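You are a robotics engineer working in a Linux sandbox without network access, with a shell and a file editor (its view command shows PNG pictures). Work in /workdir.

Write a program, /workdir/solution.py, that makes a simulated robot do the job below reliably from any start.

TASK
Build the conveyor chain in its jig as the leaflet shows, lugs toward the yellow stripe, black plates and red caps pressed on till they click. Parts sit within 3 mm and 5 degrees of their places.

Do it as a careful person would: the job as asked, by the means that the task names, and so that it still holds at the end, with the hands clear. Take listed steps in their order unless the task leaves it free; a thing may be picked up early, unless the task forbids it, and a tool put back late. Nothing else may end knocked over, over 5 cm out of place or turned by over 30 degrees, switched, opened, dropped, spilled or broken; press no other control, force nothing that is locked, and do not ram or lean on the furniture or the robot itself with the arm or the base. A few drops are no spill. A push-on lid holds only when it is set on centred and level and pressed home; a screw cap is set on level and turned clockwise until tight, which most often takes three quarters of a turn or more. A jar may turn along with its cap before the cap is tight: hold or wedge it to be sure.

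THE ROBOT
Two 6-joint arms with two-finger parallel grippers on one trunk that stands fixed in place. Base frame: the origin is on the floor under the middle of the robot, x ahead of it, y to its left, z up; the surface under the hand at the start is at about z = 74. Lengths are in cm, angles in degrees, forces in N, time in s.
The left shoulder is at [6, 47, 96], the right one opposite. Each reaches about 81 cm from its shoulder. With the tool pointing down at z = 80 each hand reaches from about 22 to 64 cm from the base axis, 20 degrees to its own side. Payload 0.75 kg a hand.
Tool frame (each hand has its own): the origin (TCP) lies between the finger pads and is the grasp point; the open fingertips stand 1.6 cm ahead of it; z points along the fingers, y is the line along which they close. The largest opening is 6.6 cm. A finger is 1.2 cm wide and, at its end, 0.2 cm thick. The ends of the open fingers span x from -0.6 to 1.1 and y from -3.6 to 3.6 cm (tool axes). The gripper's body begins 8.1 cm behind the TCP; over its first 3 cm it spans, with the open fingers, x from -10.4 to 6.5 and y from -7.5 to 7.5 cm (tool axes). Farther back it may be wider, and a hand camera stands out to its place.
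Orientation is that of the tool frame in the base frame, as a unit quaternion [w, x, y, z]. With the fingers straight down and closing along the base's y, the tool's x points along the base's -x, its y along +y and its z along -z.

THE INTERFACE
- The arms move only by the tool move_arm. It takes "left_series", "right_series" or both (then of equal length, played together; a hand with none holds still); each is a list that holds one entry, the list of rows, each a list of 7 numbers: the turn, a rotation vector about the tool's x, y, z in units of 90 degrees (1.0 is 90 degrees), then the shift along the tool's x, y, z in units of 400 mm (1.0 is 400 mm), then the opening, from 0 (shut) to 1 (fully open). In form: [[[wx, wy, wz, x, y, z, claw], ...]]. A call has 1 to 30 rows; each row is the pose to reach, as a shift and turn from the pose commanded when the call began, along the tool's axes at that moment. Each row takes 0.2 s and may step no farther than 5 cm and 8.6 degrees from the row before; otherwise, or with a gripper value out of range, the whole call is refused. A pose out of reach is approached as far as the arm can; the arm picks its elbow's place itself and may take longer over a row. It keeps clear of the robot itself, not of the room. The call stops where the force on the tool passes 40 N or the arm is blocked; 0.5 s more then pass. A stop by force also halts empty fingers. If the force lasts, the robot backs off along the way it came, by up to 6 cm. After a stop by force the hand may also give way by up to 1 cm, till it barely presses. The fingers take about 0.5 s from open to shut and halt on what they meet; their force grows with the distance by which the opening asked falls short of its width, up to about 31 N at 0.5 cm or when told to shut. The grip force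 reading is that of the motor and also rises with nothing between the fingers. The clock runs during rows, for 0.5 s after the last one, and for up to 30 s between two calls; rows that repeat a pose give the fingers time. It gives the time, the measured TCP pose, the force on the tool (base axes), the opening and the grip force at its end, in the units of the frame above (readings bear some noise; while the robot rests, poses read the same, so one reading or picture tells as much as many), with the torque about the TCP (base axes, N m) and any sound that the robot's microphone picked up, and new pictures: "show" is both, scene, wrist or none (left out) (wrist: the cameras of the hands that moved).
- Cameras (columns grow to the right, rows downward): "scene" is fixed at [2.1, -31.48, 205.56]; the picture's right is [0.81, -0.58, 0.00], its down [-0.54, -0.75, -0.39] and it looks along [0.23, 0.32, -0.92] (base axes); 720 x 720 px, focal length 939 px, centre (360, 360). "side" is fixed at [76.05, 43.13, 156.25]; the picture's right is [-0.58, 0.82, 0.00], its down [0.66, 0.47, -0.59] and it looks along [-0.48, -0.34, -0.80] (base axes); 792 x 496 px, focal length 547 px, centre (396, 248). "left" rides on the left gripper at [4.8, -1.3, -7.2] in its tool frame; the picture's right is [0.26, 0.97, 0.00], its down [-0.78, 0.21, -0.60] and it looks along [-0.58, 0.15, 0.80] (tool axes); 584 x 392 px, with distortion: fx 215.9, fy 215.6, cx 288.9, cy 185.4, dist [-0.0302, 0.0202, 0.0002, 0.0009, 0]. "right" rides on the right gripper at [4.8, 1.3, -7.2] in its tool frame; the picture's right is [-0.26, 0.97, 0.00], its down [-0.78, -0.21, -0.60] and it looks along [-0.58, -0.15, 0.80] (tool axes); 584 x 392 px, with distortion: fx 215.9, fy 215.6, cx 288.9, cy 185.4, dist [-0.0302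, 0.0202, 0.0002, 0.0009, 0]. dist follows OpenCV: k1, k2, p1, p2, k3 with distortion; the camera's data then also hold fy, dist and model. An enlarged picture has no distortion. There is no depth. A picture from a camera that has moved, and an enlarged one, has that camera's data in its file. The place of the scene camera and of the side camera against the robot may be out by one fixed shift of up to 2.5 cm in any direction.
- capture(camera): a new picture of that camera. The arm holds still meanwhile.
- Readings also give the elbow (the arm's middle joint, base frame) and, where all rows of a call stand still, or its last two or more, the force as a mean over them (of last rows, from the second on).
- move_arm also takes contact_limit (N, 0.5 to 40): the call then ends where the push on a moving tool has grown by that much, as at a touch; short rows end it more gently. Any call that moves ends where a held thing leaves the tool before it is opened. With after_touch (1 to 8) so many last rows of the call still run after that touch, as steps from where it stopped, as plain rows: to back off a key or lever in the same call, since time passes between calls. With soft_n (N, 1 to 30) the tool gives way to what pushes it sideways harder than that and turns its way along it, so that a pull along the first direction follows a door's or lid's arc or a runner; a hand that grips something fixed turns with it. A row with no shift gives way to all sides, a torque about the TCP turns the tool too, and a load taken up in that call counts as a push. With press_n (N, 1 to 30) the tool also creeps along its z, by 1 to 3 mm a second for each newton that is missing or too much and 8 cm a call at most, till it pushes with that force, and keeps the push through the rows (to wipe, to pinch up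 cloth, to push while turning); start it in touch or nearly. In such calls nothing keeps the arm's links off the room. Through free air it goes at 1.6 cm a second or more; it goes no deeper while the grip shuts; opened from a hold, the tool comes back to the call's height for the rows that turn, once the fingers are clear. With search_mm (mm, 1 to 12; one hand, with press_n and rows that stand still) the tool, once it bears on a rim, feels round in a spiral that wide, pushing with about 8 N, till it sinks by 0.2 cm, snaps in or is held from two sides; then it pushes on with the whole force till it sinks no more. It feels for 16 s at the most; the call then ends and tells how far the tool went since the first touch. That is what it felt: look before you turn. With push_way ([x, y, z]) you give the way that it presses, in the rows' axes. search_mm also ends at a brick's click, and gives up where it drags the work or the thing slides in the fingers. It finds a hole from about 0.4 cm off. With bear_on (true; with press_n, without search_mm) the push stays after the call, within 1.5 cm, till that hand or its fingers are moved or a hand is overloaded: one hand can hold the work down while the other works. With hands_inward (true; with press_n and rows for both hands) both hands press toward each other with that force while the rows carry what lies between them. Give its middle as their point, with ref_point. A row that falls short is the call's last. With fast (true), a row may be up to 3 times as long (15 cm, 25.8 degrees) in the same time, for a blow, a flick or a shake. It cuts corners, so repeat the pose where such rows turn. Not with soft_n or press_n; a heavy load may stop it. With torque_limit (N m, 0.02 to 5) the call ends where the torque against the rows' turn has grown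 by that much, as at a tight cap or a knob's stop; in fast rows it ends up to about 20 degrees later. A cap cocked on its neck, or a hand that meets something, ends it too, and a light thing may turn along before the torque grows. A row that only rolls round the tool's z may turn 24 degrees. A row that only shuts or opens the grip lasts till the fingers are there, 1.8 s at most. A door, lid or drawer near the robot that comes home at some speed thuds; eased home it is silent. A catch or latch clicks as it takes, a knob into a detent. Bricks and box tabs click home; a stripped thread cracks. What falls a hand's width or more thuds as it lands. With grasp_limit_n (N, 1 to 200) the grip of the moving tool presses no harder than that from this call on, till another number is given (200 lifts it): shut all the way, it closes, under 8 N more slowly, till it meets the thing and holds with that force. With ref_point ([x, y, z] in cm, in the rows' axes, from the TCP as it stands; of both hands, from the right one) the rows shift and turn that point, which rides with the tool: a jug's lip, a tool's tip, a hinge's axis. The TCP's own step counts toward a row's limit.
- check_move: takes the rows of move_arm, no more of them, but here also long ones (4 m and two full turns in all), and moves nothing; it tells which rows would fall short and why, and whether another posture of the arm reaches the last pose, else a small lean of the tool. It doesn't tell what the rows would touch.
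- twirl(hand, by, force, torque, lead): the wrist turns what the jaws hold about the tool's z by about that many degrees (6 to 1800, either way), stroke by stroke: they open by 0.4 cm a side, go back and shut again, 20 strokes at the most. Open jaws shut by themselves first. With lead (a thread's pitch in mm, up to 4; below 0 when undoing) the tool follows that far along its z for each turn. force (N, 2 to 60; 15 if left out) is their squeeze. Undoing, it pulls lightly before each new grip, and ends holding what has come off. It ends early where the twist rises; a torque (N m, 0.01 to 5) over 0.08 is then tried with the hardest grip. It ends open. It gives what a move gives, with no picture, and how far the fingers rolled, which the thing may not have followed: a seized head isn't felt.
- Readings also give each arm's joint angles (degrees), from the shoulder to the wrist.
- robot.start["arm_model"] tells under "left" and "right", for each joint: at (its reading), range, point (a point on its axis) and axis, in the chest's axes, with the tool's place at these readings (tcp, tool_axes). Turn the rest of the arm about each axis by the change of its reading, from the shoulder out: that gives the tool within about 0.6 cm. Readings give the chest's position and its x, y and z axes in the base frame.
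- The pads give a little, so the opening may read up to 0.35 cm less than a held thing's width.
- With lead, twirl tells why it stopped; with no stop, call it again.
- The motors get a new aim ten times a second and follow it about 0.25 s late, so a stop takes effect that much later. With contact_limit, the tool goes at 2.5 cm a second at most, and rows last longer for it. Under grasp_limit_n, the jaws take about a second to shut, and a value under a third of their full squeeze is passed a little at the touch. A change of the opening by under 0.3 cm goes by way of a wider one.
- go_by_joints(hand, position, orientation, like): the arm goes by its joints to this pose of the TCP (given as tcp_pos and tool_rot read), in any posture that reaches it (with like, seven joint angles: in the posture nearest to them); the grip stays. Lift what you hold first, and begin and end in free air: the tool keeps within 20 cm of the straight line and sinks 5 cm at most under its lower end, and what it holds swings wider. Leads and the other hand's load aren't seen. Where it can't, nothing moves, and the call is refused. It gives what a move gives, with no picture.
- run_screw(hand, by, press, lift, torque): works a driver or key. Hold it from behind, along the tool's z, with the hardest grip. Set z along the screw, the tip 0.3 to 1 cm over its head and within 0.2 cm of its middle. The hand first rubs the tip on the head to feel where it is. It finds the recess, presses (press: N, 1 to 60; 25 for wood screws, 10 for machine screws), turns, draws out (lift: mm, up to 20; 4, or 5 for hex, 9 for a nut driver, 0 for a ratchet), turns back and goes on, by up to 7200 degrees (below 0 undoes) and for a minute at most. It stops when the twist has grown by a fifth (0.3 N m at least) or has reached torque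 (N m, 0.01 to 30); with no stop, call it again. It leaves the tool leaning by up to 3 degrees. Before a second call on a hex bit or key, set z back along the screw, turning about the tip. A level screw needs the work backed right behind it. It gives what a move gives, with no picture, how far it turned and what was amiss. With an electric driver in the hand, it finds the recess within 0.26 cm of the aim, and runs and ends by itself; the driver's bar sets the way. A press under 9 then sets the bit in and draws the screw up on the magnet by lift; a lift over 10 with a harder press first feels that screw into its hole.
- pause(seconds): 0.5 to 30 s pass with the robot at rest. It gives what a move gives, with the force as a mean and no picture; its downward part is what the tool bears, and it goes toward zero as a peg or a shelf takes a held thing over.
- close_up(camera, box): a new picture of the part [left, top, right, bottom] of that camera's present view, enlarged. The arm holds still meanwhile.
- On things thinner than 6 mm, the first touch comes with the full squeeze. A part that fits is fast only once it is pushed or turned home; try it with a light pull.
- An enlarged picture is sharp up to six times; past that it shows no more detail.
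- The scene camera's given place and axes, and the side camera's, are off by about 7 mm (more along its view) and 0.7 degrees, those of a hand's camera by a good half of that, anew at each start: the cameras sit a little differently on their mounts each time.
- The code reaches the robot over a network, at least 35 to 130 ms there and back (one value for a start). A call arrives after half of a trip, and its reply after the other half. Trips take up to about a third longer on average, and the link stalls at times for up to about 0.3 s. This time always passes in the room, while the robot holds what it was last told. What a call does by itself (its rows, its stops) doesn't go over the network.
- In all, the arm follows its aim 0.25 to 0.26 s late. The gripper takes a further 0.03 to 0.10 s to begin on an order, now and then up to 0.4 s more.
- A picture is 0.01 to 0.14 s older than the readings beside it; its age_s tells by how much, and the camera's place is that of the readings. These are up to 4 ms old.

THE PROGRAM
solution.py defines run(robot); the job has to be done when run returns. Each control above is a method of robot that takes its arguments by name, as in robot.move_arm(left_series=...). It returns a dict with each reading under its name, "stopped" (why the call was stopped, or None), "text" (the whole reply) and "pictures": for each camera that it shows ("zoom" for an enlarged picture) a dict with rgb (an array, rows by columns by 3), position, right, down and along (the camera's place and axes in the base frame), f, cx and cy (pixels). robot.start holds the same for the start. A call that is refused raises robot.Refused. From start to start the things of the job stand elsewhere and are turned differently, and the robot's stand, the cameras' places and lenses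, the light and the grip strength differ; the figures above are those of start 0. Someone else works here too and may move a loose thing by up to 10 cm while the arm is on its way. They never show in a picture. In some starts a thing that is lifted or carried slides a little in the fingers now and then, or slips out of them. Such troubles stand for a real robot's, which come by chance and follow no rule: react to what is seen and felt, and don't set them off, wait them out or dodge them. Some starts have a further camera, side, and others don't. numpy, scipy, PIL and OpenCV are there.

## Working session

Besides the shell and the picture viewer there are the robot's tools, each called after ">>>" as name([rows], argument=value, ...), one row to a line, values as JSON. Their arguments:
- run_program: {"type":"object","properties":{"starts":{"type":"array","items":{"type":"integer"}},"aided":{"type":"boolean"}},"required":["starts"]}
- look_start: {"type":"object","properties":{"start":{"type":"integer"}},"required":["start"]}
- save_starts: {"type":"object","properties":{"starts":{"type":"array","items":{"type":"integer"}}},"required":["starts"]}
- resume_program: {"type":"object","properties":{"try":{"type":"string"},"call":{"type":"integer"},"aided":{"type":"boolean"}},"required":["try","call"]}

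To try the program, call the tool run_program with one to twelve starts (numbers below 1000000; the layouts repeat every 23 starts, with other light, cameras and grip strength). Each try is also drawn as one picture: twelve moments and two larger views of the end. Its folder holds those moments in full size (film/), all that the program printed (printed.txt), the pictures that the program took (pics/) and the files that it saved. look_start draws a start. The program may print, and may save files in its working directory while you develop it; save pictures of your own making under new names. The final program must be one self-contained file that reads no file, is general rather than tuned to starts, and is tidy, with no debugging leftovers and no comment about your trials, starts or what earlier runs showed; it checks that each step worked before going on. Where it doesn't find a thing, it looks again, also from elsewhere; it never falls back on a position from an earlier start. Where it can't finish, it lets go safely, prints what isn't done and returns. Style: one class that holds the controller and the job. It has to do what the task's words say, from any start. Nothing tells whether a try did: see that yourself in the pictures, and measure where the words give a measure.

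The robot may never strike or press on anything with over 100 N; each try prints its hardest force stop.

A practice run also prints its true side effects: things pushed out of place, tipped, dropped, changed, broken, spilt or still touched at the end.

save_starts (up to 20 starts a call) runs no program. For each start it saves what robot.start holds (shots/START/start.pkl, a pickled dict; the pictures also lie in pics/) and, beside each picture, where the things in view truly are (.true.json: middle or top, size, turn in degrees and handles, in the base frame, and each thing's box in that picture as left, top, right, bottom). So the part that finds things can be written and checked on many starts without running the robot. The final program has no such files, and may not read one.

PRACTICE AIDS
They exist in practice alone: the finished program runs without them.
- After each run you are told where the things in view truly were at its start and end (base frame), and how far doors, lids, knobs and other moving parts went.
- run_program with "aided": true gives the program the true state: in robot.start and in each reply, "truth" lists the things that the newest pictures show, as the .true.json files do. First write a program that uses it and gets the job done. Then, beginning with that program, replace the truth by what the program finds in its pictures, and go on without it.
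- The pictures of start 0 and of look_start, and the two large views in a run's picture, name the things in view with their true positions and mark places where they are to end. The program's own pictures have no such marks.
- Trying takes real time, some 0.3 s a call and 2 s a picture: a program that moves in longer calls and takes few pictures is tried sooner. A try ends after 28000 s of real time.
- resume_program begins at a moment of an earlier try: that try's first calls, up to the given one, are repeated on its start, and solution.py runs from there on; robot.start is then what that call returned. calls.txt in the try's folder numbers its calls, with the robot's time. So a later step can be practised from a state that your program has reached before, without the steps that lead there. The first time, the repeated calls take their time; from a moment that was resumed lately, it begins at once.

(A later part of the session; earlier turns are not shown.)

```bash
cd /workdir && cat src/00_head.py src/10_geom.py src/20_shape.py src/40_fit.py
```

```text
"""Builds the conveyor chain in its jig. Lengths are in cm."""
from types import SimpleNamespace

import cv2
import numpy as np
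from numpy.linalg import inv, norm
from scipy.spatial import ConvexHull
from scipy.spatial.transform import Rotation

PITCH = 5.08
EDGE_NOISE = 1.5


# ---------------------------------------------------------------- poses

UP = np.array([0.0, 0.0, 1.0])


def unit(v):
    return v / (np.linalg.norm(v, axis=-1, keepdims=True) + 1e-12)


def turn(vector):
    """Rotation matrix of a rotation vector in radians."""
    return cv2.Rodrigues(np.array(vector, float))[0]


def turn_of(matrix):
    return Rotation.from_matrix(matrix).as_rotvec()


def pose(position=(0, 0, 0), axes=None, yaw=0.0):
    """A 4 x 4 pose, turned by yaw degrees about the vertical."""
    out = np.eye(4)
    out[:3, :3] = turn(UP * np.radians(yaw)) @ (np.eye(3) if axes is None else axes)
    out[:3, 3] = position
    return out


def carry(frame, points):
    return np.asarray(points, float) @ frame[:3, :3].T + frame[:3, 3]


def shifted(frame, by):
    return pose(by) @ frame


def nudged(frame, step, pivot):
    """The frame turned by step[:3] about the pivot, then shifted by step[3:]."""
    axes = turn(step[:3])
    return pose(pivot - axes @ pivot + step[3:], axes) @ frame


def gap(goal, frame):
    """The turn and the shift that take the frame to the goal."""
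    return np.r_[turn_of(goal[:3, :3] @ frame[:3, :3].T), goal[:3, 3] - frame[:3, 3]]


def yaw_of(frame):
    return np.degrees(np.arctan2(frame[1, 0], frame[0, 0]))


def tilt_of(frame):
    return np.degrees(np.arccos(np.clip(frame[2, 2], -1, 1)))


def wrap(degrees, period=360.0):
    return (degrees + period / 2) % period - period / 2


def spread(degrees, cm):
    """Standard deviations of a pose: three turns and three shifts."""
    return np.r_[np.radians(degrees) * np.ones(3), cm * np.ones(3)]


# ---------------------------------------------------------------- edge models

# What an edge looks like: how log(r, g, b) changes on leaving the face that it bounds.
NONE, ANY, DARK, LIGHT, RED, BLUE, YELLOW, STEEL = range(8)
CUES = unit(np.array([[0, 0, 0], [0, 0, 0], [0.3, 1, 0.7], [-1, -0.4, -0.6], [-1, 0.7, 0.3],
                      [0.2, 0.8, -1], [-1, -0.2, 1], [-0.1, 0.8, -1]]))


def new_shape():
    """Edge samples, upright rods whose outline depends on the view, and convex solids that hide things."""
    return SimpleNamespace(edges=np.zeros((0, 15)), rods=np.zeros((0, 5)), solids=[])


def add_edge(shape, points, tangent, face, other, cues, lift=0.0):
    """Samples of an edge that has `face` on its left. The cues are for it as an outline and as a crease."""
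    rows = np.zeros((len(points), 15))
    rows[:, 0:3], rows[:, 3:6], rows[:, 6:9], rows[:, 9:12] = points, tangent, face, other
    rows[:, 12:14], rows[:, 14] = cues, lift
    shape.edges = np.vstack([shape.edges, rows])


def add_line(shape, a, b, face, other, cues, step=0.2):
    a, b = np.array(a, float), np.array(b, float)
    count = int(np.linalg.norm(b - a) / step + 0.77)
    if count and max(cues):
        add_edge(shape, a + np.outer((np.arange(count) + 0.5) / count, b - a), unit(b - a), face, other, cues)


def add_solid(shape, corners):
    planes = ConvexHull(corners).equations
    planes = planes[np.unique(planes.round(4) + 0.0, axis=0, return_index=True)[1]]
    shape.solids.append((planes, np.array(corners, float)))


def add_rim(shape, corners, z, cues, step=0.2, wall=1):
    """A level polygon, counter-clockwise. wall: 1 for a top rim, -1 for a pocket's rim, 0 for paint."""
    corners = np.c_[corners, np.full(len(corners), z)][::-1 if wall < 0 else 1]
    for a, b in zip(corners, np.roll(corners, -1, 0)):
        add_line(shape, a, b, UP, unit(np.cross(b - a, UP)) if wall else UP, cues, step)


def add_prism(shape, corners, low, high, top=(NONE, NONE), foot=NONE, step=0.2):
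    add_rim(shape, corners, high, top, step)
    base = np.c_[corners, np.full(len(corners), low)]
    for a, b in zip(base, np.roll(base, -1, 0)):
        add_line(shape, a, b, unit(np.cross(b - a, UP)), -UP, (foot, NONE), step)
    add_solid(shape, np.vstack([base, base + UP * (high - low)]))


def add_turned(shape, x, profile, step=0.15):
    """A turned piece. Its profile runs up the outside and in over the top: (radius, z, outline cue, crease cue)."""
    centre = np.array([x, 0.0, 0.0])
    top = max(point[1] for point in profile)
    path = np.array([(0.0, profile[0][1])] + [point[:2] for point in profile])
    normals = unit(np.diff(path, axis=0))[:, ::-1] * [1, -1]
    for (radius, z, *cues), below, above, after in zip(profile, normals, normals[1:], profile[1:]):
        if max(cues):
            out = circle(1.0, max(16, 4 * int(1.57 * radius / step + 0.77)))
            along = np.cross(UP, out)
            faces = [out * n[0] + UP * n[1] for n in (above, below)]
            if above[0] < -0.01:
                add_edge(shape, centre + out * radius + UP * z, -along, *faces[::-1], cues, top - z)
            else:
                add_edge(shape, centre + out * radius + UP * z, along, *faces, cues)
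        if above[0] > 0.99:
            heights = np.linspace(z + 0.1, after[1] - 0.1, int((after[1] - z) / step + 0.27))
            if cues[0] or after[2]:
                shape.rods = np.vstack([shape.rods] + [[x, 0, h, radius, after[2] or cues[0]] for h in heights])
            ring = centre + circle(radius, 12)
            add_solid(shape, np.vstack([ring + UP * z, ring + UP * after[1]]))


def add_shape(shape, part, frame, edges=True):
    """Adds another shape, which stands upright at the given pose."""
    if edges:
        rows, rods = part.edges.copy(), part.rods.copy()
        rows[:, :12] = (rows[:, :12].reshape(-1, 3) @ frame[:3, :3].T).reshape(-1, 12)
        rows[:, :3] += frame[:3, 3]
        rods[:, :3] = carry(frame, rods[:, :3])
        shape.edges, shape.rods = np.vstack([shape.edges, rows]), np.vstack([shape.rods, rods])
    shape.solids += solids_at(part, frame)


def solids_at(shape, frame):
    back = inv(frame)
    return [(planes @ back, carry(frame, corners)) for planes, corners in shape.solids]


def circle(radius, count):
    angles = np.arange(count) * 2 * np.pi / count
    return radius * np.c_[np.cos(angles), np.sin(angles), np.zeros(count)]


def oblong(x0, x1, y0, y1):
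    return np.array([[x0, y0], [x1, y0], [x1, y1], [x0, y1]], float)


def link_outline(radius, x=0.0):
    angles = np.linspace(-np.pi / 2, np.pi / 2, 9)
    end = np.c_[PITCH / 2 + radius * np.cos(angles), radius * np.sin(angles)]
    return np.vstack([end, -end]) + [x, 0]


# ---------------------------------------------------------------- fitting models to pictures

def new_picture(shot, camera):
    """An undistorted picture whose camera has the given pose."""
    rgb = cv2.GaussianBlur(shot["rgb"].astype(np.float32), (0, 0), 0.7)
    return SimpleNamespace(rgb=rgb, f=shot["f"], centre=np.array([shot["cx"], shot["cy"]]) - 0.5,
                           size=np.array(rgb.shape[1::-1]), camera=camera)


def camera_of(shot):
    axes = np.array([shot["right"], shot["down"], shot["along"]]).T
    return pose(shot["position"], Rotation.from_matrix(axes).as_matrix())


def project(picture, points):
    local = (np.asarray(points) - picture.camera[:3, 3]) @ picture.camera[:3, :3]
    return local[..., :2] / np.maximum(local[..., 2:], 0.1) * picture.f + picture.centre


def sample(image, pixels):
    pixels = pixels.astype(np.float32)
    return cv2.remap(image, pixels[..., 0], pixels[..., 1], cv2.INTER_LINEAR, borderMode=cv2.BORDER_REPLICATE)


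def hidden(points, eye, solids, margin):
    """Which points have a solid, grown by the margin, between them and the eye."""
    out = np.zeros(len(points), bool)
    for planes, _ in solids:
        start = points @ planes[:, :3].T + planes[:, 3] - margin
        rate = planes[:, :3] @ eye + planes[:, 3] - margin - start
        cross = -start / np.where(np.abs(rate) < 1e-9, 1e-9, rate)
        enter = np.where(rate < 0, cross, 0).max(1, initial=0)
        leave = np.where(rate >= 0, cross, 1).min(1, initial=1)
        out |= enter < leave
    return out


def all_edges(shape, eye):
    """Points, tangents, outward directions, cues and lifts of a shape's edges, seen from an eye in its frame."""
    points, tangent, face, other = (shape.edges[:, k:k + 3] for k in (0, 3, 6, 9))
    sight = unit(eye - points)
    facing = ((sight * face).sum(1) > 0).astype(int) + ((sight * other).sum(1) > 0)
    cues = np.choose(facing, [NONE, shape.edges[:, 12], shape.edges[:, 13]])
    parts = [(points, tangent, np.cross(tangent, face), cues, shape.edges[:, 14])]
    axis, radius = shape.rods[:, :3], shape.rods[:, 3:4]
    level = (eye - axis) * [1, 1, 0]
    lean = np.minimum(radius / (np.linalg.norm(level, axis=1, keepdims=True) + 1e-9), 1)
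    for side in (-1, 1):
        out = unit(level) * lean + side * np.cross(UP, unit(level)) * np.sqrt(1 - lean ** 2)
        parts.append((axis + out * radius, np.tile(UP, (len(axis), 1)), out,
                      shape.rods[:, 4] * (lean[:, 0] < 0.5), np.zeros(len(axis))))
    return [np.concatenate(column) for column in zip(*parts)]


def visible_edges(shape, frame, picture, hiders=()):
    """The edge samples of a shape that show in a picture, with their pixels and outward normals."""
    eye = picture.camera[:3, 3]
    own_eye = carry(inv(frame), eye)
    own, tangent, out, cues, lift = all_edges(shape, own_eye)
    points = carry(frame, own)
    pixels = project(picture, points)
    index = np.flatnonzero((cues > 0) & (pixels > 3).all(1) & (pixels < picture.size - 4).all(1))
    index = index[~hidden(own[index] + np.outer(lift[index], UP), own_eye, shape.solids, -0.02)]
    index = index[~hidden(points[index], eye, hiders, 0.06)]
    along = unit(project(picture, carry(frame, own[index] + 0.01 * tangent[index])) - pixels[index])
    away = project(picture, carry(frame, own[index] + 0.01 * out[index])) - pixels[index]
    normals = along[:, ::-1] * [1, -1]
    normals *= np.where((normals * away).sum(1) < 0, -1, 1)[:, None]
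    return SimpleNamespace(index=index, points=points[index], pixels=pixels[index], normals=normals,
                           cues=cues[index].astype(int))


def edge_worth(inner, outer, cues):
    """The size of a colour step, and from 0 to 1 how well it suits the cue."""
    size = np.linalg.norm(outer - inner, axis=-1)
    change = np.log((outer + 12) / (inner + 12))
    contrast = np.linalg.norm(change, axis=-1)
    agreement = np.where(cues == ANY, 1, (change * CUES[cues]).sum(-1) / (contrast + 1e-6))
    worth = np.clip(agreement * 3, 0, 1) * contrast ** 2 / (contrast ** 2 + 0.01) * size ** 2 / (size ** 2 + 30)
    return size, worth


def edges_near(picture, seen, reach):
    """For each sample, the offsets along its normal and the worth of the best few edges within reach."""
    steps = np.arange(-reach - 2, reach + 3)
    line = seen.pixels[:, None] + steps[None, :, None] * seen.normals[:, None]
    along = (seen.normals[:, ::-1] * [1, -1])[:, None]
    profile = sum(sample(picture.rgb, line + k * along) for k in (-1.2, 0, 1.2)) / 3
    size, worth = edge_worth(profile[:, :-2], profile[:, 2:], seen.cues[:, None])
    before, here, after = size[:, :-2], size[:, 1:-1], size[:, 2:]
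    worth = worth[:, 1:-1] * ((here >= before) & (here > after))
    offsets = steps[2:-2] + np.clip(0.5 * (after - before) / np.maximum(2 * here - before - after, 1e-6), -0.5, 0.5)
    best = np.argsort(-worth, axis=1)[:, :5]
    return np.take_along_axis(offsets, best, 1), np.take_along_axis(worth, best, 1)


def edge_rates(picture, seen, pivot):
    """Pixels by which each sample moves along its normal for a unit turn about the pivot or a unit shift."""
    local = (seen.points - picture.camera[:3, 3]) @ picture.camera[:3, :3]
    rate = np.c_[seen.normals, -(seen.normals * local[:, :2]).sum(1) / local[:, 2]] * picture.f / local[:, 2:]
    rate = rate @ picture.camera[:3, :3].T
    return np.c_[np.cross(seen.points - pivot, rate), rate]


def fit(shape, guess, pictures, doubt, reach=8, hiders=(), pivot=None, start=None):
    """Moves a shape from the guess, which has the given doubt about the pivot, onto the pictures' edges.

    Gives its pose, the share of its visible edges that were found, their count, and the information
    that the pictures hold about the pose.
    """
    pivot = guess[:3, 3] if pivot is None else pivot
    frame = guess if start is None else start
    prior = np.diag(1 / doubt ** 2)
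    found = SimpleNamespace(pose=frame, score=0.0, count=0, information=np.zeros((6, 6)))
    for width in (reach, max(reach // 2, 3), 3):
        views = [(picture, visible_edges(shape, frame, picture, hiders)) for picture in pictures]
        views = [(picture, seen) for picture, seen in views if len(seen.index)]
        if not views:
            return found
        at = carry(frame @ inv(guess), pivot)
        so_far = np.r_[gap(frame, guess)[:3], at - pivot]
        offsets, worth = map(np.vstack, zip(*[edges_near(picture, seen, width) for picture, seen in views]))
        rates = np.vstack([edge_rates(picture, seen, at) for picture, seen in views])
        step = np.zeros(6)
        for blur in np.geomspace(width / 2, max(width / 8, 0.7), 8):
            misses = offsets - (rates @ step)[:, None]
            votes = worth ** 2 * np.exp(-0.5 * (misses / blur) ** 2)
            votes /= votes.sum(1, keepdims=True) + 0.15
            noise = EDGE_NOISE ** 2 + blur ** 2
            information = rates.T @ (rates * votes.sum(1)[:, None]) / noise
            step = np.linalg.solve(information + prior, rates.T @ (votes * offsets).sum(1) / noise - prior @ so_far)
        frame = nudged(frame, step, at)
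    hits = (worth * np.exp(-0.5 * ((offsets - (rates @ step)[:, None]) / 1.1) ** 2)).max(1)
    return SimpleNamespace(pose=frame, score=float(hits.mean()), count=len(hits), information=information)


def slide(shape, guess, picture, reach, hiders=(), yaws=(0,)):
    """The guess, turned by one of the yaws and slid across the view by up to reach pixels, where it suits best."""
    stride = max(1.5, reach / 14)
    soft = cv2.GaussianBlur(picture.rgb, (0, 0), 0.5 * stride)
    ticks = np.arange(-reach, reach + 0.1, stride)
    shifts = np.stack(np.meshgrid(ticks, ticks), -1).reshape(-1, 2)
    best, frame = -1.0, guess
    for yaw in yaws:
        turned = nudged(guess, np.r_[UP * np.radians(yaw), 0, 0, 0], guess[:3, 3])
        seen = visible_edges(shape, turned, picture, hiders)
        if len(seen.index) < 10:
            continue
        some = slice(None, None, len(seen.index) // 160 + 1)
        spots, across = seen.pixels[some, None] + shifts, seen.normals[some, None] * stride
        worth = edge_worth(sample(soft, spots - across), sample(soft, spots + across), seen.cues[some, None])[1]
        scores = (worth ** 2).mean(0) * (1 - 0.1 * (shifts ** 2).sum(1) / reach ** 2)
        if scores.max() > best:
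            best = scores.max()
            middle = seen.pixels.mean(0) - picture.centre
            rays = unit(np.c_[[middle, middle + shifts[scores.argmax()]], [picture.f] * 2]) @ picture.camera[:3, :3].T
            frame = nudged(turned, np.r_[np.cross(*rays), 0, 0, 0], picture.camera[:3, 3])
    return frame
```

```bash
cd /workdir && cat tools/kin.py tools/exlib.py tools/geo.py tools/mont.py; cat tmp/g1.py tmp/g2.py
```

```text
import numpy as np, cv2
from scipy.spatial.transform import Rotation as Ro
np.set_printoptions(suppress=True,linewidth=200)
J=[0,1,3,4,5,6]
def Rq(q): return Ro.from_quat([q[1],q[2],q[3],q[0]]).as_matrix()
class Kin:
    def __init__(s,m,chest):
        s.at=np.array(m['at'])[J];s.pt=np.array(m['point'])[J]+chest;s.ax=np.array(m['axis'])[J];s.ax/=np.linalg.norm(s.ax,axis=1)[:,None]
        s.tcp=np.array(m['tcp'])+chest;s.R=Ro.from_matrix(np.array(m['tool_axes']).T).as_matrix()
    def fk(s,q,jac=False):
        R=np.eye(3);t=np.zeros(3);A=[];P=[]
        for a,p,d in zip(s.ax,s.pt,np.radians(q-s.at)):
            A.append(R@a);P.append(R@p+t)
            r=cv2.Rodrigues(a*d)[0];t=t+R@(p-r@p);R=R@r
        p=R@s.tcp+t
        if jac:
            A=np.array(A);return p,R@s.R,np.vstack([np.cross(A,p-np.array(P)).T,A.T])
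        return p,R@s.R
    def ik(s,p,R,q):
        q=np.array(q,float)
        for i in range(8):
            a,B,Jm=s.fk(q,True)
            q+=np.degrees(np.linalg.solve(Jm,np.r_[p-a,Ro.from_matrix(R@B.T).as_rotvec()]))
        return q
def plot(series,w=900,h=220,title=''):
    im=np.full((h,w,3),255,np.uint8);a=np.concatenate([np.ravel(s) for s in series]);lo,hi=np.nanmin(a),np.nanmax(a)+1e-6
    for s,c in zip(series,[(255,0,0),(0,0,255),(0,150,0),(0,0,0),(200,0,200),(0,150,200)]):
        pts=np.c_[np.linspace(5,w-5,len(s)),h-10-(np.array(s)-lo)/(hi-lo)*(h-20)].astype(np.int32)
        cv2.polylines(im,[pts],False,c,1,cv2.LINE_AA)
        for p in pts: cv2.circle(im,tuple(map(int,p)),2,c,-1)
    cv2.putText(im,'%s %.2f..%.2f'%(title,lo,hi),(5,14),0,0.5,(0,0,0));cv2.line(im,(0,h-1),(w,h-1),(0,0,0));return im
import numpy as np, pickle, time
from scipy.spatial.transform import Rotation as Ro
def Rq(q): return Ro.from_quat([q[1],q[2],q[3],q[0]]).as_matrix()
def down(yaw): return Ro.from_euler('z',yaw,degrees=True).as_matrix()@np.diag([-1.,1,-1])
LOG=[]
class Arm:
    def __init__(s,robot,side):
        s.r=robot;s.side=side;s.last=robot.start
        s.p=np.array(robot.start[side+'_tcp_pos'],float);s.R=Rq(robot.start[side+'_tool_rot']);s.g=1.0
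    def meas(s): return np.array(s.last[s.side+'_tcp_pos']),Rq(s.last[s.side+'_tool_rot'])
    def go(s,p=None,R=None,g=None,n=1,hold=0,tag='',**kw):
        p=s.p if p is None else np.array(p,float);R=s.R if R is None else R;g=s.g if g is None else g
        d=s.R.T@(p-s.p);w=Ro.from_matrix(s.R.T@R).as_rotvec(degrees=True)
        n=int(max(n,np.ceil(np.linalg.norm(d)/3.5),np.ceil(np.linalg.norm(w)/8)))
        rows=[[*(w*k/n/90),*(d*k/n/40),g] for k in range(1,n+1)];rows+=[rows[-1]]*hold
        rows=[[float(x) for x in r] for r in rows]
        t=time.time()
        r=s.r.move_arm(**{s.side+'_series':[rows]},**kw)
        s.p,s.R,s.g,s.last=p,R,g,r
        mp,mR=s.meas()
        LOG.append(dict(side=s.side,p=p,R=R,g=g,tag=tag,r={k:v for k,v in r.items() if k!='pictures'}))
        print(tag,s.side[0],'cmd',p.round(2),'err',(mp-p).round(2),Ro.from_matrix(mR@R.T).as_rotvec(degrees=True).round(2),'F',r[s.side+'_wrist_force'],'w',r[s.side+'_grip_width'],r['stopped'],'%.1fs'%(time.time()-t))
        return r
    def zoom(s,box=(0,0,584,392),tag='',cam=None):
        t=time.time()
        r=s.r.close_up(camera=cam or s.side,box=list(box));z=r['pictures']['zoom']
        LOG.append(dict(side=s.side,tag=tag,pic={k:v for k,v in z.items() if k!='rgb'},truth=r.get('truth')))
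        print('   zoom',box,z['rgb'].shape,z['f'],z['cx'],z['cy'],'%.1fs'%(time.time()-t))
        return z
def save(): pickle.dump(LOG,open('log.pkl','wb'))
np.set_printoptions(suppress=True,linewidth=200)
def campose(a):
    p,R=a.meas();sg=1 if a.side=='left' else -1
    C=np.array([[0.26*sg,0.97,0],[-0.78,0.21*sg,-0.6],[-0.58,0.15*sg,0.8]]).T
    return p+R@[4.8,-1.3*sg,-7.2],R@C
def box_of(a,P,m=15):
    c,R=campose(a);X=(np.array(P)-c)@R;X=X[X[:,2]>1];uv=X[:,:2]/X[:,2:]*215.9+[289,185]
    lo=np.maximum(uv.min(0)-m,0);hi=np.minimum(uv.max(0)+m,[584,392]);return [int(v) for v in (*lo,*hi)]
def cube(c,r,h=None):
    h=r if h is None else h
    return np.array(c)+np.array([[x,y,z] for x in(-r,r) for y in (-r,r) for z in (-h,h)])
import pickle,glob,sys
for f in ('00_head','10_geom','20_shape','40_fit'): exec(open('/workdir/src/%s.py'%f).read())
sys.path.insert(0,'/workdir/tools')
from mont import mont
np.set_printoptions(suppress=True,linewidth=200,precision=3)
def load(run):
    LL=pickle.load(open(run+'/log.pkl','rb'));F=sorted(glob.glob(run+'/pics/*zoom.png'),key=lambda f:int(f.split('/')[-1].split('_')[0]));out=[];r=None
    for l in LL:
        if 'r' in l: r=l['r'];cmd=l
        elif 'pic' in l:
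            s=dict(l['pic']);s['rgb']=cv2.imread(F[len(out)])[...,::-1];p=new_picture(s,camera_of(s));p.r=r;p.side=l['side'];p.tag=l['tag'];p.cmd=cmd;p.truth=l.get('truth')
            q=r[p.side+'_tool_rot'];p.tool=pose(r[p.side+'_tcp_pos'],Rotation.from_quat([*q[1:],q[0]]).as_matrix());p.w=r[p.side+'_grip_width'];out.append(p)
    return out
def draw(p,items,hiders=(),s=2):
    im=cv2.resize(np.clip(p.rgb,0,255).astype(np.uint8)[...,::-1],None,fx=s,fy=s,interpolation=cv2.INTER_CUBIC)
    for sh,T in items:
        v=visible_edges(sh,T,p,hiders)
        if not len(v.index): continue
        o,w=edges_near(p,v,3);h=(w*np.exp(-.5*(o/1.1)**2)).max(1)
        for u,k in zip(v.pixels,h): cv2.circle(im,tuple(int(round(x*16)) for x in (u+.5)*s-.5),20,(0,255,255) if k>.4 else (255,0,255),-1,cv2.LINE_AA,4)
    return im
def calib(build,par,free,pics,Ts,doubt,hid=None,its=(10,8,6,4,3,3,2,2),sig=0.3):
    par=dict(par);p0=dict(par);Ts=list(Ts);G=list(Ts);n=len(free)
    for width in its:
        H=np.zeros((n+6*len(pics),)*2);g=np.zeros(len(H));sc=[]
        for i,(p,T) in enumerate(zip(pics,Ts)):
            if i==0 or build.__code__.co_argcount>1:
                a=(p,) if build.__code__.co_argcount>1 else ()
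                sh=build(SimpleNamespace(**par),*a);shs=[build(SimpleNamespace(**{**par,k:par[k]+1e-5}),*a) for k in free]
            v=visible_edges(sh,T,p,hid[i] if hid else ());o,w=edges_near(p,v,max(width,3));eye=carry(inv(T),p.camera[:3,3])
            Jp=np.array([((project(p,carry(T,all_edges(s2,eye)[0][v.index]))-v.pixels)*v.normals).sum(1)/1e-5 for s2 in shs]).T
            Jm=np.c_[Jp,edge_rates(p,v,T[:3,3])];vt=w**2*np.exp(-.5*(o/(width/2.2))**2);vt/=vt.sum(1,keepdims=True)+.15
            ix=np.r_[np.arange(n),n+6*i+np.arange(6)];H[np.ix_(ix,ix)]+=Jm.T@(Jm*vt.sum(1)[:,None]);g[ix]+=Jm.T@(vt*o).sum(1)
            H[ix[n:],ix[n:]]+=1/doubt**2;g[ix[n:]]-=gap(T,G[i])/doubt**2
            sc.append((w*np.exp(-.5*(o/1.1)**2)).max(1).mean())
        H[range(n),range(n)]+=1/sig**2;g[:n]-=np.array([par[k]-p0[k] for k in free])/sig**2
        d=np.linalg.solve(H,g)
        for k,x in zip(free,d): par[k]+=x
        Ts=[nudged(T,d[n+6*i:n+6*i+6],T[:3,3]) for i,T in enumerate(Ts)]
    sd=np.sqrt(np.diag(inv(H)))
    print(' '.join('%s=%.3f(%.3f)'%(k,par[k],s) for k,s in zip(free,sd)),'score',np.round(sc,2))
    return par,Ts
import sys, cv2, numpy as np
def mont(files,out,cols,w):
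    ims=[cv2.imread(f) if isinstance(f,str) else f for f in files]
    ims=[cv2.resize(i,(w,int(i.shape[0]*w/i.shape[1])),interpolation=cv2.INTER_AREA) for i in ims]
    h=max(i.shape[0] for i in ims)
    rows=(len(ims)+cols-1)//cols
    M=np.zeros((rows*h,cols*w,3),np.uint8)
    for k,i in enumerate(ims):
        M[k//cols*h:k//cols*h+i.shape[0],k%cols*w:k%cols*w+w]=i
        if isinstance(files[k],str):
            p=files[k].split('/')
            cv2.putText(M,(p[-3] if len(p)>2 else '')+' '+p[-1][:-4],(k%cols*w+3,k//cols*h+14),0,0.45,(0,255,255),1)
    cv2.imwrite(out,M)
if __name__=='__main__':
    mont(sys.argv[4:],sys.argv[1],int(sys.argv[2]),int(sys.argv[3]))
exec(open('/workdir/tools/geo.py').read())
P=load('runs/004_start0')
def pin(q):
    s=new_shape();add_prism(s,link_outline(q.R),0,q.t,(LIGHT,LIGHT),ANY)
    for x in(-PITCH/2,PITCH/2): add_turned(s,x,[(q.r,q.t,NONE,NONE),(q.r,q.h-q.c,ANY,ANY),(q.r2,q.h,ANY,ANY),(0,q.h,0,0)])
    return s
def bush(q):
    s=new_shape();add_prism(s,link_outline(q.R),0,q.t,(DARK,ANY),DARK)
    for x in(-PITCH/2,PITCH/2): add_turned(s,x,[(q.r,q.t,NONE,NONE),(q.r,q.h1,ANY,LIGHT),(q.r2,q.h1+.06,0,0),(q.r2,q.h2,LIGHT,LIGHT),(q.r2-.06,q.h2+.06,0,0),(q.r3+.05,q.h2+.06,0,0),(q.r3,q.h3,LIGHT,LIGHT),(q.r3,0,0,0)])
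    return s
def roller(q):
    s=new_shape();add_turned(s,0,[(q.R,q.c,LIGHT,NONE),(q.R,q.h-q.c,LIGHT,LIGHT),(q.R-q.c,q.h,0,0),(q.r2,q.h,ANY,ANY),(q.r,q.h-q.c2,LIGHT,LIGHT),(q.r,0,0,0)]);return s
def cap(q):
    s=new_shape();add_turned(s,0,[(q.R,0,RED,NONE),(q.R,q.h1,RED,ANY),(q.r,q.h,RED,ANY),(0,q.h,0,0)],.08);return s
def plate(q):
    s=new_shape();add_prism(s,link_outline(q.R),0,q.t,(DARK,NONE),DARK)
    for x in(-PITCH/2,PITCH/2): add_rim(s,circle(q.r,24)[:,:2]+[x,0],q.t,(DARK,ANY),wall=-1)
    return s
def lug(q):
    s=new_shape();add_prism(s,link_outline(q.R),0,q.t,(ANY,ANY),ANY)
    for x in(-PITCH/2,PITCH/2): add_rim(s,circle(q.r,24)[:,:2]+[x,0],q.t,(ANY,ANY),wall=-1)
    add_prism(s,oblong(-q.a,q.a,1,q.y1),0,q.t+.03);add_prism(s,oblong(-q.a,q.a,q.y0,q.y1),0,q.h,(ANY,ANY),ANY)
    add_line(s,(q.a,1.25,q.t),(q.a,q.y0,q.t),UP,(1,0,0),(ANY,ANY));add_line(s,(-q.a,q.y0,q.t),(-q.a,1.25,q.t),UP,(-1,0,0),(ANY,ANY))
    return s
ims=[]
for b,par,fix,idx,T in [(pin,dict(R=1.2,t=.32,r=.395,r2=.3,h=4.1,c=.1),[],[0,1],pose([25.2,14.3,74],yaw=56)),
  (bush,dict(R=1.2,t=.32,r=.72,h1=1.95,r2=.62,h2=2.3,r3=.42,h3=2.3),[],[2,3,4],pose([30.5,30.4,74],yaw=-94)),
  (roller,dict(R=1.43,h=1.56,c=.06,r2=.85,r=.77,c2=.08),['R'],[6,7],pose([35.5,17.4,74])),
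  (cap,dict(R=.75,h1=1.05,h=1.2,r=.6),['R'],[8,9],pose([30.3,5.8,74])),
  (plate,dict(R=1.2,t=.32,r=.66),[],[10,11],pose([47.3,33,75.4],yaw=-98)),
  (lug,dict(R=1.2,t=.32,r=.43,a=1.4,y0=1.88,y1=2.2,h=2.0),[],[42,43,44],pose([35.4,-24.2,75.4],yaw=-100))]:
    sh=b(SimpleNamespace(**par));pics=[P[i] for i in idx];Ts=[]
    for p in pics:
        S=slide(sh,T,p,int(p.f*.13),yaws=(-8,-4,0,4,8));S=slide(sh,S,p,20,yaws=(-3,0,3));Ts.append(fit(sh,S,[p],spread(3,1),14).pose)
    print(b.__name__,end=' ')
    par,Ts=calib(b,par,[k for k in par if k not in fix],pics,Ts,spread(4,2))
    for p,T2 in zip(pics,Ts): g=gap(T2,T);print('    ',np.degrees(g[:3]).round(1),g[3:].round(2))
    ims.append(draw(pics[1],[(b(SimpleNamespace(**par)),Ts[1])]))
mont(ims,'tmp/a.jpg',3,600)
exec(open('/workdir/tools/geo.py').read())
P=load('runs/004_start0')
def fingers(q,w):
    s=new_shape()
    for sg in(-1,1):
        def c(xs,o,z): 
            d=1.6-z;return np.array([xs*(q.a+q.kx*d),sg*(w/2+q.y0+q.ki*d+o*(q.t+q.ko*d)),z])
        V=np.array([c(x,o,z) for x in(-1,1) for o in(0,1) for z in(1.6,-5.5)]);add_solid(s,V);mid=V.mean(0)
        def nrm(a,b,d):
            n=unit(np.cross(b-a,d-a));return n*np.sign(n@(a-mid))
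        F={('x',x):nrm(c(x,0,0),c(x,1,0),c(x,0,1)) for x in(-1,1)};F.update({('o',o):nrm(c(1,o,0),c(-1,o,0),c(1,o,1)) for o in(0,1)})
        def line(a,b,f1,f2,st):
            if np.cross(b-a,f1)@f2<0: a,b=b,a
            add_line(s,a,b,f1,f2,(DARK,NONE),st)
        for x in(-1,1):
            for o in(0,1): line(c(x,o,1.5),c(x,o,-2.2),F['x',x],F['o',o],.1)
            line(c(x,0,1.6),c(x,1,1.6),F['x',x],UP,.06)
        for o in(0,1): line(c(-1,o,1.6),c(1,o,1.6),F['o',o],UP,.06)
    return s
fp=dict(a=.6,kx=.3,y0=0,ki=0,t=.15,ko=.3)
def jig(q):
    s=new_shape();add_prism(s,oblong(-q.L,q.L,-q.W,q.W),-q.H,0,(BLUE,NONE),BLUE,.4);s.edges=s.edges[(s.edges[:,1]<2)|(s.edges[:,2]<-.5)]
    add_rim(s,oblong(-q.sl,q.sl,q.s0,q.s1),0.01,(YELLOW,YELLOW),.3,0)
    for x in(-PITCH,PITCH): add_rim(s,link_outline(q.pr,x),0,(ANY,ANY),.3,-1)
    for x in(-2.5*PITCH,2.5*PITCH): add_turned(s,x,[(q.r,0,NONE,NONE),(q.r,q.h-.08,ANY,ANY),(q.r-.08,q.h,0,0),(0,q.h,0,0)])
    for sg in(-1,1): 
        add_prism(s,sg*oblong(q.L-1,q.e,-q.ew,q.ew),-q.H,-q.H+q.eh,(BLUE,NONE),BLUE,.3)
    return s
jp=dict(L=15.5,W=2.7,W2=2.7,H=2,sl=15.1,s0=1.8,s1=2.6,pr=1.28,r=.39,h=2,e=17.7,ew=1.2,eh=.4)
if __name__=='__main__':
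  ims=[]
  for idx in([12,13,14,15],[45,46,47,48]):
    pics=[P[i] for i in idx];par=dict(fp);T=np.eye(4);free=['kx','y0','ki','t','ko','a']
    for p in pics: p.cam0=p.camera;p.camera=inv(pics[0].tool)@pics[0].cam0
    print(pics[0].camera[:3].round(4).tolist(),[p.w for p in pics])
    for width in(40,30,20,14,10,8,5,3,2,2):
        n=len(free);H=np.diag(np.r_[np.ones(n)*10,1/spread(.5,.5)**2]);g=-H@np.r_[[par[k]-fp[k] for k in free],gap(T,np.eye(4))];sc=[]
        for p in pics:
            sh=fingers(SimpleNamespace(**par),p.w);v=visible_edges(sh,T,p);o,w=edges_near(p,v,max(3,width));eye=carry(inv(T),p.camera[:3,3])
            Jp=np.array([((project(p,carry(T,all_edges(fingers(SimpleNamespace(**{**par,k:par[k]+1e-6}),p.w),eye)[0][v.index]))-v.pixels)*v.normals).sum(1)/1e-6 for k in free]).T
            Jm=np.c_[Jp,edge_rates(p,v,T[:3,3])];vt=w**2*np.exp(-.5*(o/(width/2.2))**2);vt/=vt.sum(1,keepdims=True)+.15
            H+=Jm.T@(Jm*vt.sum(1)[:,None])/(width/2)**2;g+=Jm.T@(vt*o).sum(1)/(width/2)**2;sc.append((w*np.exp(-.5*(o/1.1)**2)).max(1).mean())
        d=np.linalg.solve(H,g)
        for k,x in zip(free,d): par[k]+=x
        T=nudged(T,d[n:],T[:3,3])
    print({k:round(float(v),3) for k,v in par.items()},np.degrees(gap(T,np.eye(4))[:3]),T[:3,3],np.round(sc,2),np.sqrt(np.diag(inv(H))))
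    ims.append(draw(pics[1],[(fingers(SimpleNamespace(**par),pics[1].w),T)]))
    for p in pics: p.camera=p.cam0
  sh=jig(SimpleNamespace(**jp));pics=[P[i] for i in(75,76,17,20,12)];T=pose([42.3,2.5,76],yaw=-100);Ts=[]
  hid=[solids_at(fingers(SimpleNamespace(**par),p.w),p.tool) for p in pics]
  for p,h in zip(pics,hid):
    S=slide(sh,T,p,70,h,yaws=(-6,-3,0,3,6));Ts.append(fit(sh,S,[p],spread(1,1),16,h).pose)
  par,Ts=calib(jig,jp,list(jp),pics,Ts,spread(1,1),hid,(20,14,10,8,6,4,3,3,2,2))
  ims+=[draw(pics[i],[(jig(SimpleNamespace(**par)),Ts[i])],hid[i]) for i in(1,2)]
  mont(ims,'tmp/a.jpg',2,800)
```

View /workdir/start0/pics/000_scene.png

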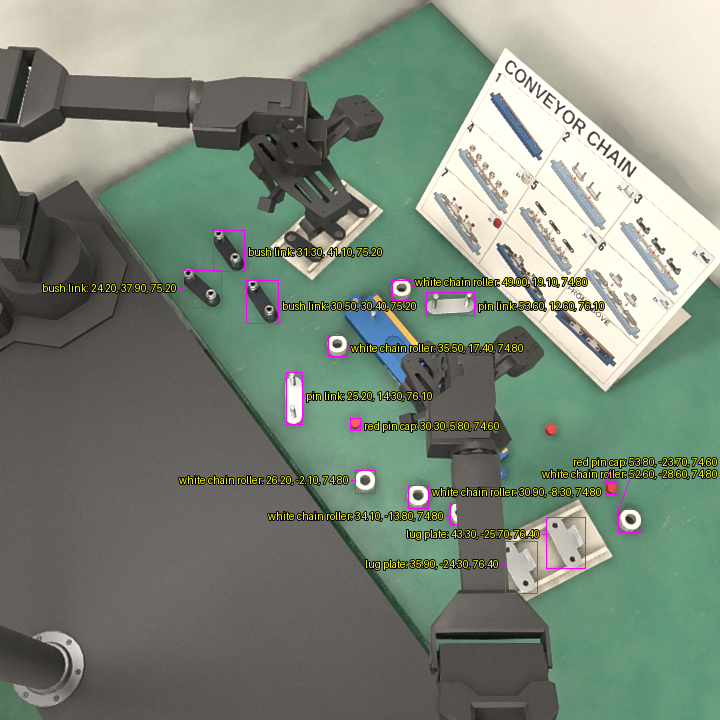

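```bash
cd /workdir && ls runs/*/pics | head -150 | tr '\n' ' '; cat solution.py | tail -30; cat tmp/g8.py | head -60
```

```text
runs/002_start0/pics: 000_left.json 000_left.png 000_right.json 000_right.png 000_scene.json 000_scene.png 000_side.json 000_side.png 001_zoom.json 001_zoom.png 002_zoom.json 002_zoom.png 003_zoom.json 003_zoom.png 004_zoom.json 004_zoom.png 005_zoom.json 005_zoom.png 006_zoom.json 006_zoom.png 007_zoom.json 007_zoom.png 008_zoom.json 008_zoom.png 009_zoom.json 009_zoom.png 010_zoom.json 010_zoom.png 011_zoom.json 011_zoom.png 012_zoom.json 012_zoom.png 013_zoom.json 013_zoom.png 014_zoom.json 014_zoom.png 015_zoom.json 015_zoom.png  runs/003_start0/pics: 000_left.json 000_left.png 000_right.json 000_right.png 000_scene.json 000_scene.png 000_side.json 000_side.png 002_left.json 002_left.png 006_zoom.json 006_zoom.png 007_zoom.json 007_zoom.png 008_zoom.json 008_zoom.png 009_left.json 009_left.png 009_scene.json 009_scene.png 010_zoom.json 010_zoom.png 094_zoom.json 094_zoom.png 096_zoom.json 096_zoom.png 099_zoom.json 099_zoom.png 101_zoom.json 101_zoom.png 102_zoom.json 102_zoom.png  runs/004_start0/pics: 000_left.json 000_left.png 000_right.json 000_right.png 000_scene.json 000_scene.png 000_side.json 000_side.png 006_zoom.json 006_zoom.png 011_zoom.json 011_zoom.png 015_zoom.json 015_zoom.png 020_zoom.json 020_zoom.png 025_zoom.json 025_zoom.png 030_zoom.json 030_zoom.png 035_zoom.json 035_zoom.png 039_zoom.json 039_zoom.png 044_zoom.json 044_zoom.png 049_zoom.json 049_zoom.png 054_zoom.json 054_zoom.png 058_zoom.json 058_zoom.png 062_zoom.json 062_zoom.png 064_zoom.json 064_zoom.png 066_zoom.json 066_zoom.png 069_zoom.json 069_zoom.png 073_zoom.json 073_zoom.png 077_zoom.json 077_zoom.png 081_zoom.json 081_zoom.png 084_zoom.json 084_zoom.png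 088_zoom.json 088_zoom.png 092_zoom.json 092_zoom.png 095_zoom.json 095_zoom.png 099_zoom.json 099_zoom.png 102_zoom.json 102_zoom.png 106_zoom.json 106_zoom.png 109_zoom.json 109_zoom.png 113_zoom.json 113_zoom.png 116_zoom.json 116_zoom.png 120_zoom.json 120_zoom.png 124_zoom.json 124_zoom.png 127_zoom.json 127_zoom.png 131_zoom.json 131_zoom.png 135_zoom.json         s.tcp=np.array(m['tcp'])+chest;s.R=Ro.from_matrix(np.array(m['tool_axes']).T).as_matrix()
    def fk(s,q,jac=False):
        R=np.eye(3);t=np.zeros(3);A=[];P=[]
        for a,p,d in zip(s.ax,s.pt,np.radians(q-s.at)):
            A.append(R@a);P.append(R@p+t)
            r=cv2.Rodrigues(a*d)[0];t=t+R@(p-r@p);R=R@r
        p=R@s.tcp+t
        if jac:
            A=np.array(A);return p,R@s.R,np.vstack([np.cross(A,p-np.array(P)).T,A.T])
        return p,R@s.R
    def ik(s,p,R,q):
        q=np.array(q,float)
        for i in range(8):
            a,B,Jm=s.fk(q,True)
            q+=np.degrees(np.linalg.solve(Jm,np.r_[p-a,Ro.from_matrix(R@B.T).as_rotvec()]))
        return q
def run(robot):
    a=Arm(robot,'left');R=Arm(robot,'right');t0=time.time()
    R.go([30,-40,100],down(0))
    K=Kin(robot.start['arm_model'][a.side],np.array(robot.start['chest position']))
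    qq=lambda:np.array(a.last[a.side+'_joint angles'])[J]
    def goq(q,**k): a.go(*K.fk(q),**k);LOG[-1]['q']=q.copy()
    a.go([40,6,90],down(-90));a.go([40,6,85],hold=2)
    q=K.ik(a.p,a.R,qq())
    for k in range(8): goq(q,tag='s')
    for n in(1,5):
      for j in(0,2,3,4):
        for d in [1]*9+[-1]*14+[1]*5:
            q[j]+=d*(.07 if j==0 else .13);goq(q,n=n,tag='s')
    save();print(time.time()-t0)
src=open('/workdir/tmp/g2.py').read().replace("d=1.6-z;return np.array([xs*(q.a+q.kx*d),sg*(w/2+q.y0+q.ki*d+o*(q.t+q.ko*d)),z])","z=z+xs*q.sl;d=1.6-z;return np.array([xs*(q.a+q.kx*d)+q.sk*d,sg*(w/2+q.y0+q.ki*d+o*(q.t+q.ko*d)),z])")
__name__='x';exec(src)
from scipy.optimize import least_squares
G=[[P[i] for i in ix] for ix in([12,13,14,15],[45,46,47,48])]
for st in(23,46,69):
    F=[p for p in load('runs/005_start%d'%st) if p.tag=='finger'];G+=[F[:2],F[2:]]
for g in G:
    sg=1 if g[0].side=='left' else -1
    for p in g: p.camera=pose([4.8,-1.3*sg,-7.2],Rotation.from_matrix([[.2558*sg,-.7758,-.5767],[.9667,.2055*sg,.1523*sg],[0,-.5966,.8026]]).as_matrix())
par={'a': 0.51, 'kx': 0.266, 'y0': -0.0, 'ki': 0.089, 't': 0.17, 'ko': 0.345,'sl':-.03,'sk':-.06};free=list(par);n=len(free);Ts=[]
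for g in G:
    sh=fingers(SimpleNamespace(**par),g[0].w);T=slide(sh,pose([.4,0,-.2]),g[0],50);T=fit(sh,pose([.4,0,-.2]),[g[0]],spread(.5,.6),24,start=T).pose;Ts.append(T)
for width in(14,10,8,5,3,2,2,2):
    H=np.diag(np.r_[np.ones(n),np.tile(1/spread(.4,1)**2,len(G))]);gg=-H@np.r_[np.zeros(n),np.concatenate([gap(T,np.eye(4)) for T in Ts])];sc=[]
    for i,(g,T) in enumerate(zip(G,Ts)):
        for p in g:
            sh=fingers(SimpleNamespace(**par),p.w);v=visible_edges(sh,T,p);o,w=edges_near(p,v,max(3,width));eye=carry(inv(T),p.camera[:3,3])
            Jp=np.array([((project(p,carry(T,all_edges(fingers(SimpleNamespace(**{**par,k:par[k]+1e-6}),p.w),eye)[0][v.index]))-v.pixels)*v.normals).sum(1)/1e-6 for k in free]).T
            Jm=np.c_[Jp,edge_rates(p,v,T[:3,3])];vt=w**2*np.exp(-.5*(o/(width/2.2))**2);vt/=vt.sum(1,keepdims=True)+.15;ix=np.r_[np.arange(n),n+6*i+np.arange(6)]
            H[np.ix_(ix,ix)]+=Jm.T@(Jm*vt.sum(1)[:,None])/(width/2)**2;gg[ix]+=Jm.T@(vt*o).sum(1)/(width/2)**2;sc.append((w*np.exp(-.5*(o/1.1)**2)).max(1).mean())
    d=np.linalg.solve(H,gg)
    for k,x in zip(free,d): par[k]+=x
    Ts=[nudged(T,d[n+6*i:n+6*i+6],T[:3,3]) for i,T in enumerate(Ts)]
print({k:round(float(v),3) for k,v in par.items()},np.round(sc,2));A=np.array([np.r_[np.degrees(turn_of(T[:3,:3])),T[:3,3]] for T in Ts]);print(A.mean(0),A.std(0))
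def tray(q):
    s=new_shape();add_prism(s,oblong(-q.L,q.L,-q.W,q.W),0,.4,(LIGHT,NONE),LIGHT,.3)
    for sg in(-1,1): add_prism(s,sg*oblong(-q.l,q.l,q.y0,q.y1),.4,1.4,(ANY,ANY),NONE,.3)
    return s
ims=[]
for idx,T in(([11],pose([46.4,34.8,74.3],yaw=8)),([42,43,44],pose([39.3,-25.3,74.4],yaw=-11))):
    tp=dict(L=8,W=4.2,l=7.5,y0=2.8,y1=3.3);sh=tray(SimpleNamespace(**tp));pics=[P[i] for i in idx]
    Ts=[fit(sh,slide(sh,T,p,40,yaws=(-6,-3,0,3,6)),[p],np.r_[.01,.01,.1,1,1,.1],20).pose for p in pics]
    tp,Ts=calib(tray,tp,list(tp),pics,Ts,np.r_[.01,.01,.1,1,1,.03],its=(30,20,14,10,6,4,3,2),sig=1);ims.append(draw(pics[0],[(tray(SimpleNamespace(**tp)),Ts[0])]));print(Ts[0][:3,3])
mont(ims,'tmp/a.jpg',2,500)
s=pickle.load(open('shots/0/start.pkl','rb'));sc,sd=[new_picture(s['pictures'][c],camera_of(s['pictures'][c])) for c in('scene','side')]
def onz(p,uv,z):
    r=p.camera[:3,:3]@np.r_[(np.array(uv)-p.centre)/p.f,1];return p.camera[:3,3]+r*(z-p.camera[2,3])/r[2]
kn=np.array([[49,19.1,75.6],[35.5,17.4,75.6],[52.6,-28.6,75.6],[26.2,-2.1,75.6]])
for p,uv in((sc,[[401.5,287.5],[337,344],[630.5,519],[365,480]]),(sd,[[381.5,361.5],[420.5,295],[162,236],[363,210]])):
    r=least_squares(lambda d:(project(p,kn-d)-uv).ravel(),np.zeros(3));p.camera[:3,3]+=r.x;print('shift',r.x)
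a,b=onz(sc,(416,208),74),onz(sc,(607,391),74);e=unit(b-a);nn=np.cross(UP,e)
r=least_squares(lambda v:(project(sc,[a+nn*v[0]+UP*v[1]])-[505,48]).ravel(),[10,20]);print('leaflet',a,b,norm(b-a),r.x,onz(sc,(691,316),74),project(sd,[b+nn*r.x[0]+UP*r.x[1]]))
for z in(80,82,83,84,86): print(z,onz(sd,(181,49),z),onz(sd,(773,339),z),onz(sc,(168,292),z),onz(sc,(428,656),z))
print('table',onz(sc,(99,193),74),onz(sc,(432,2),74),onz(sd,(715,378),74))
```

```bash
cd /workdir && python3 tools/mont.py tmp/a.jpg 4 400 runs/002_start0/pics/0{01,02,03,04,05,06,07,08,09,10,11,12}_zoom.png
```

```text
(no output)
```

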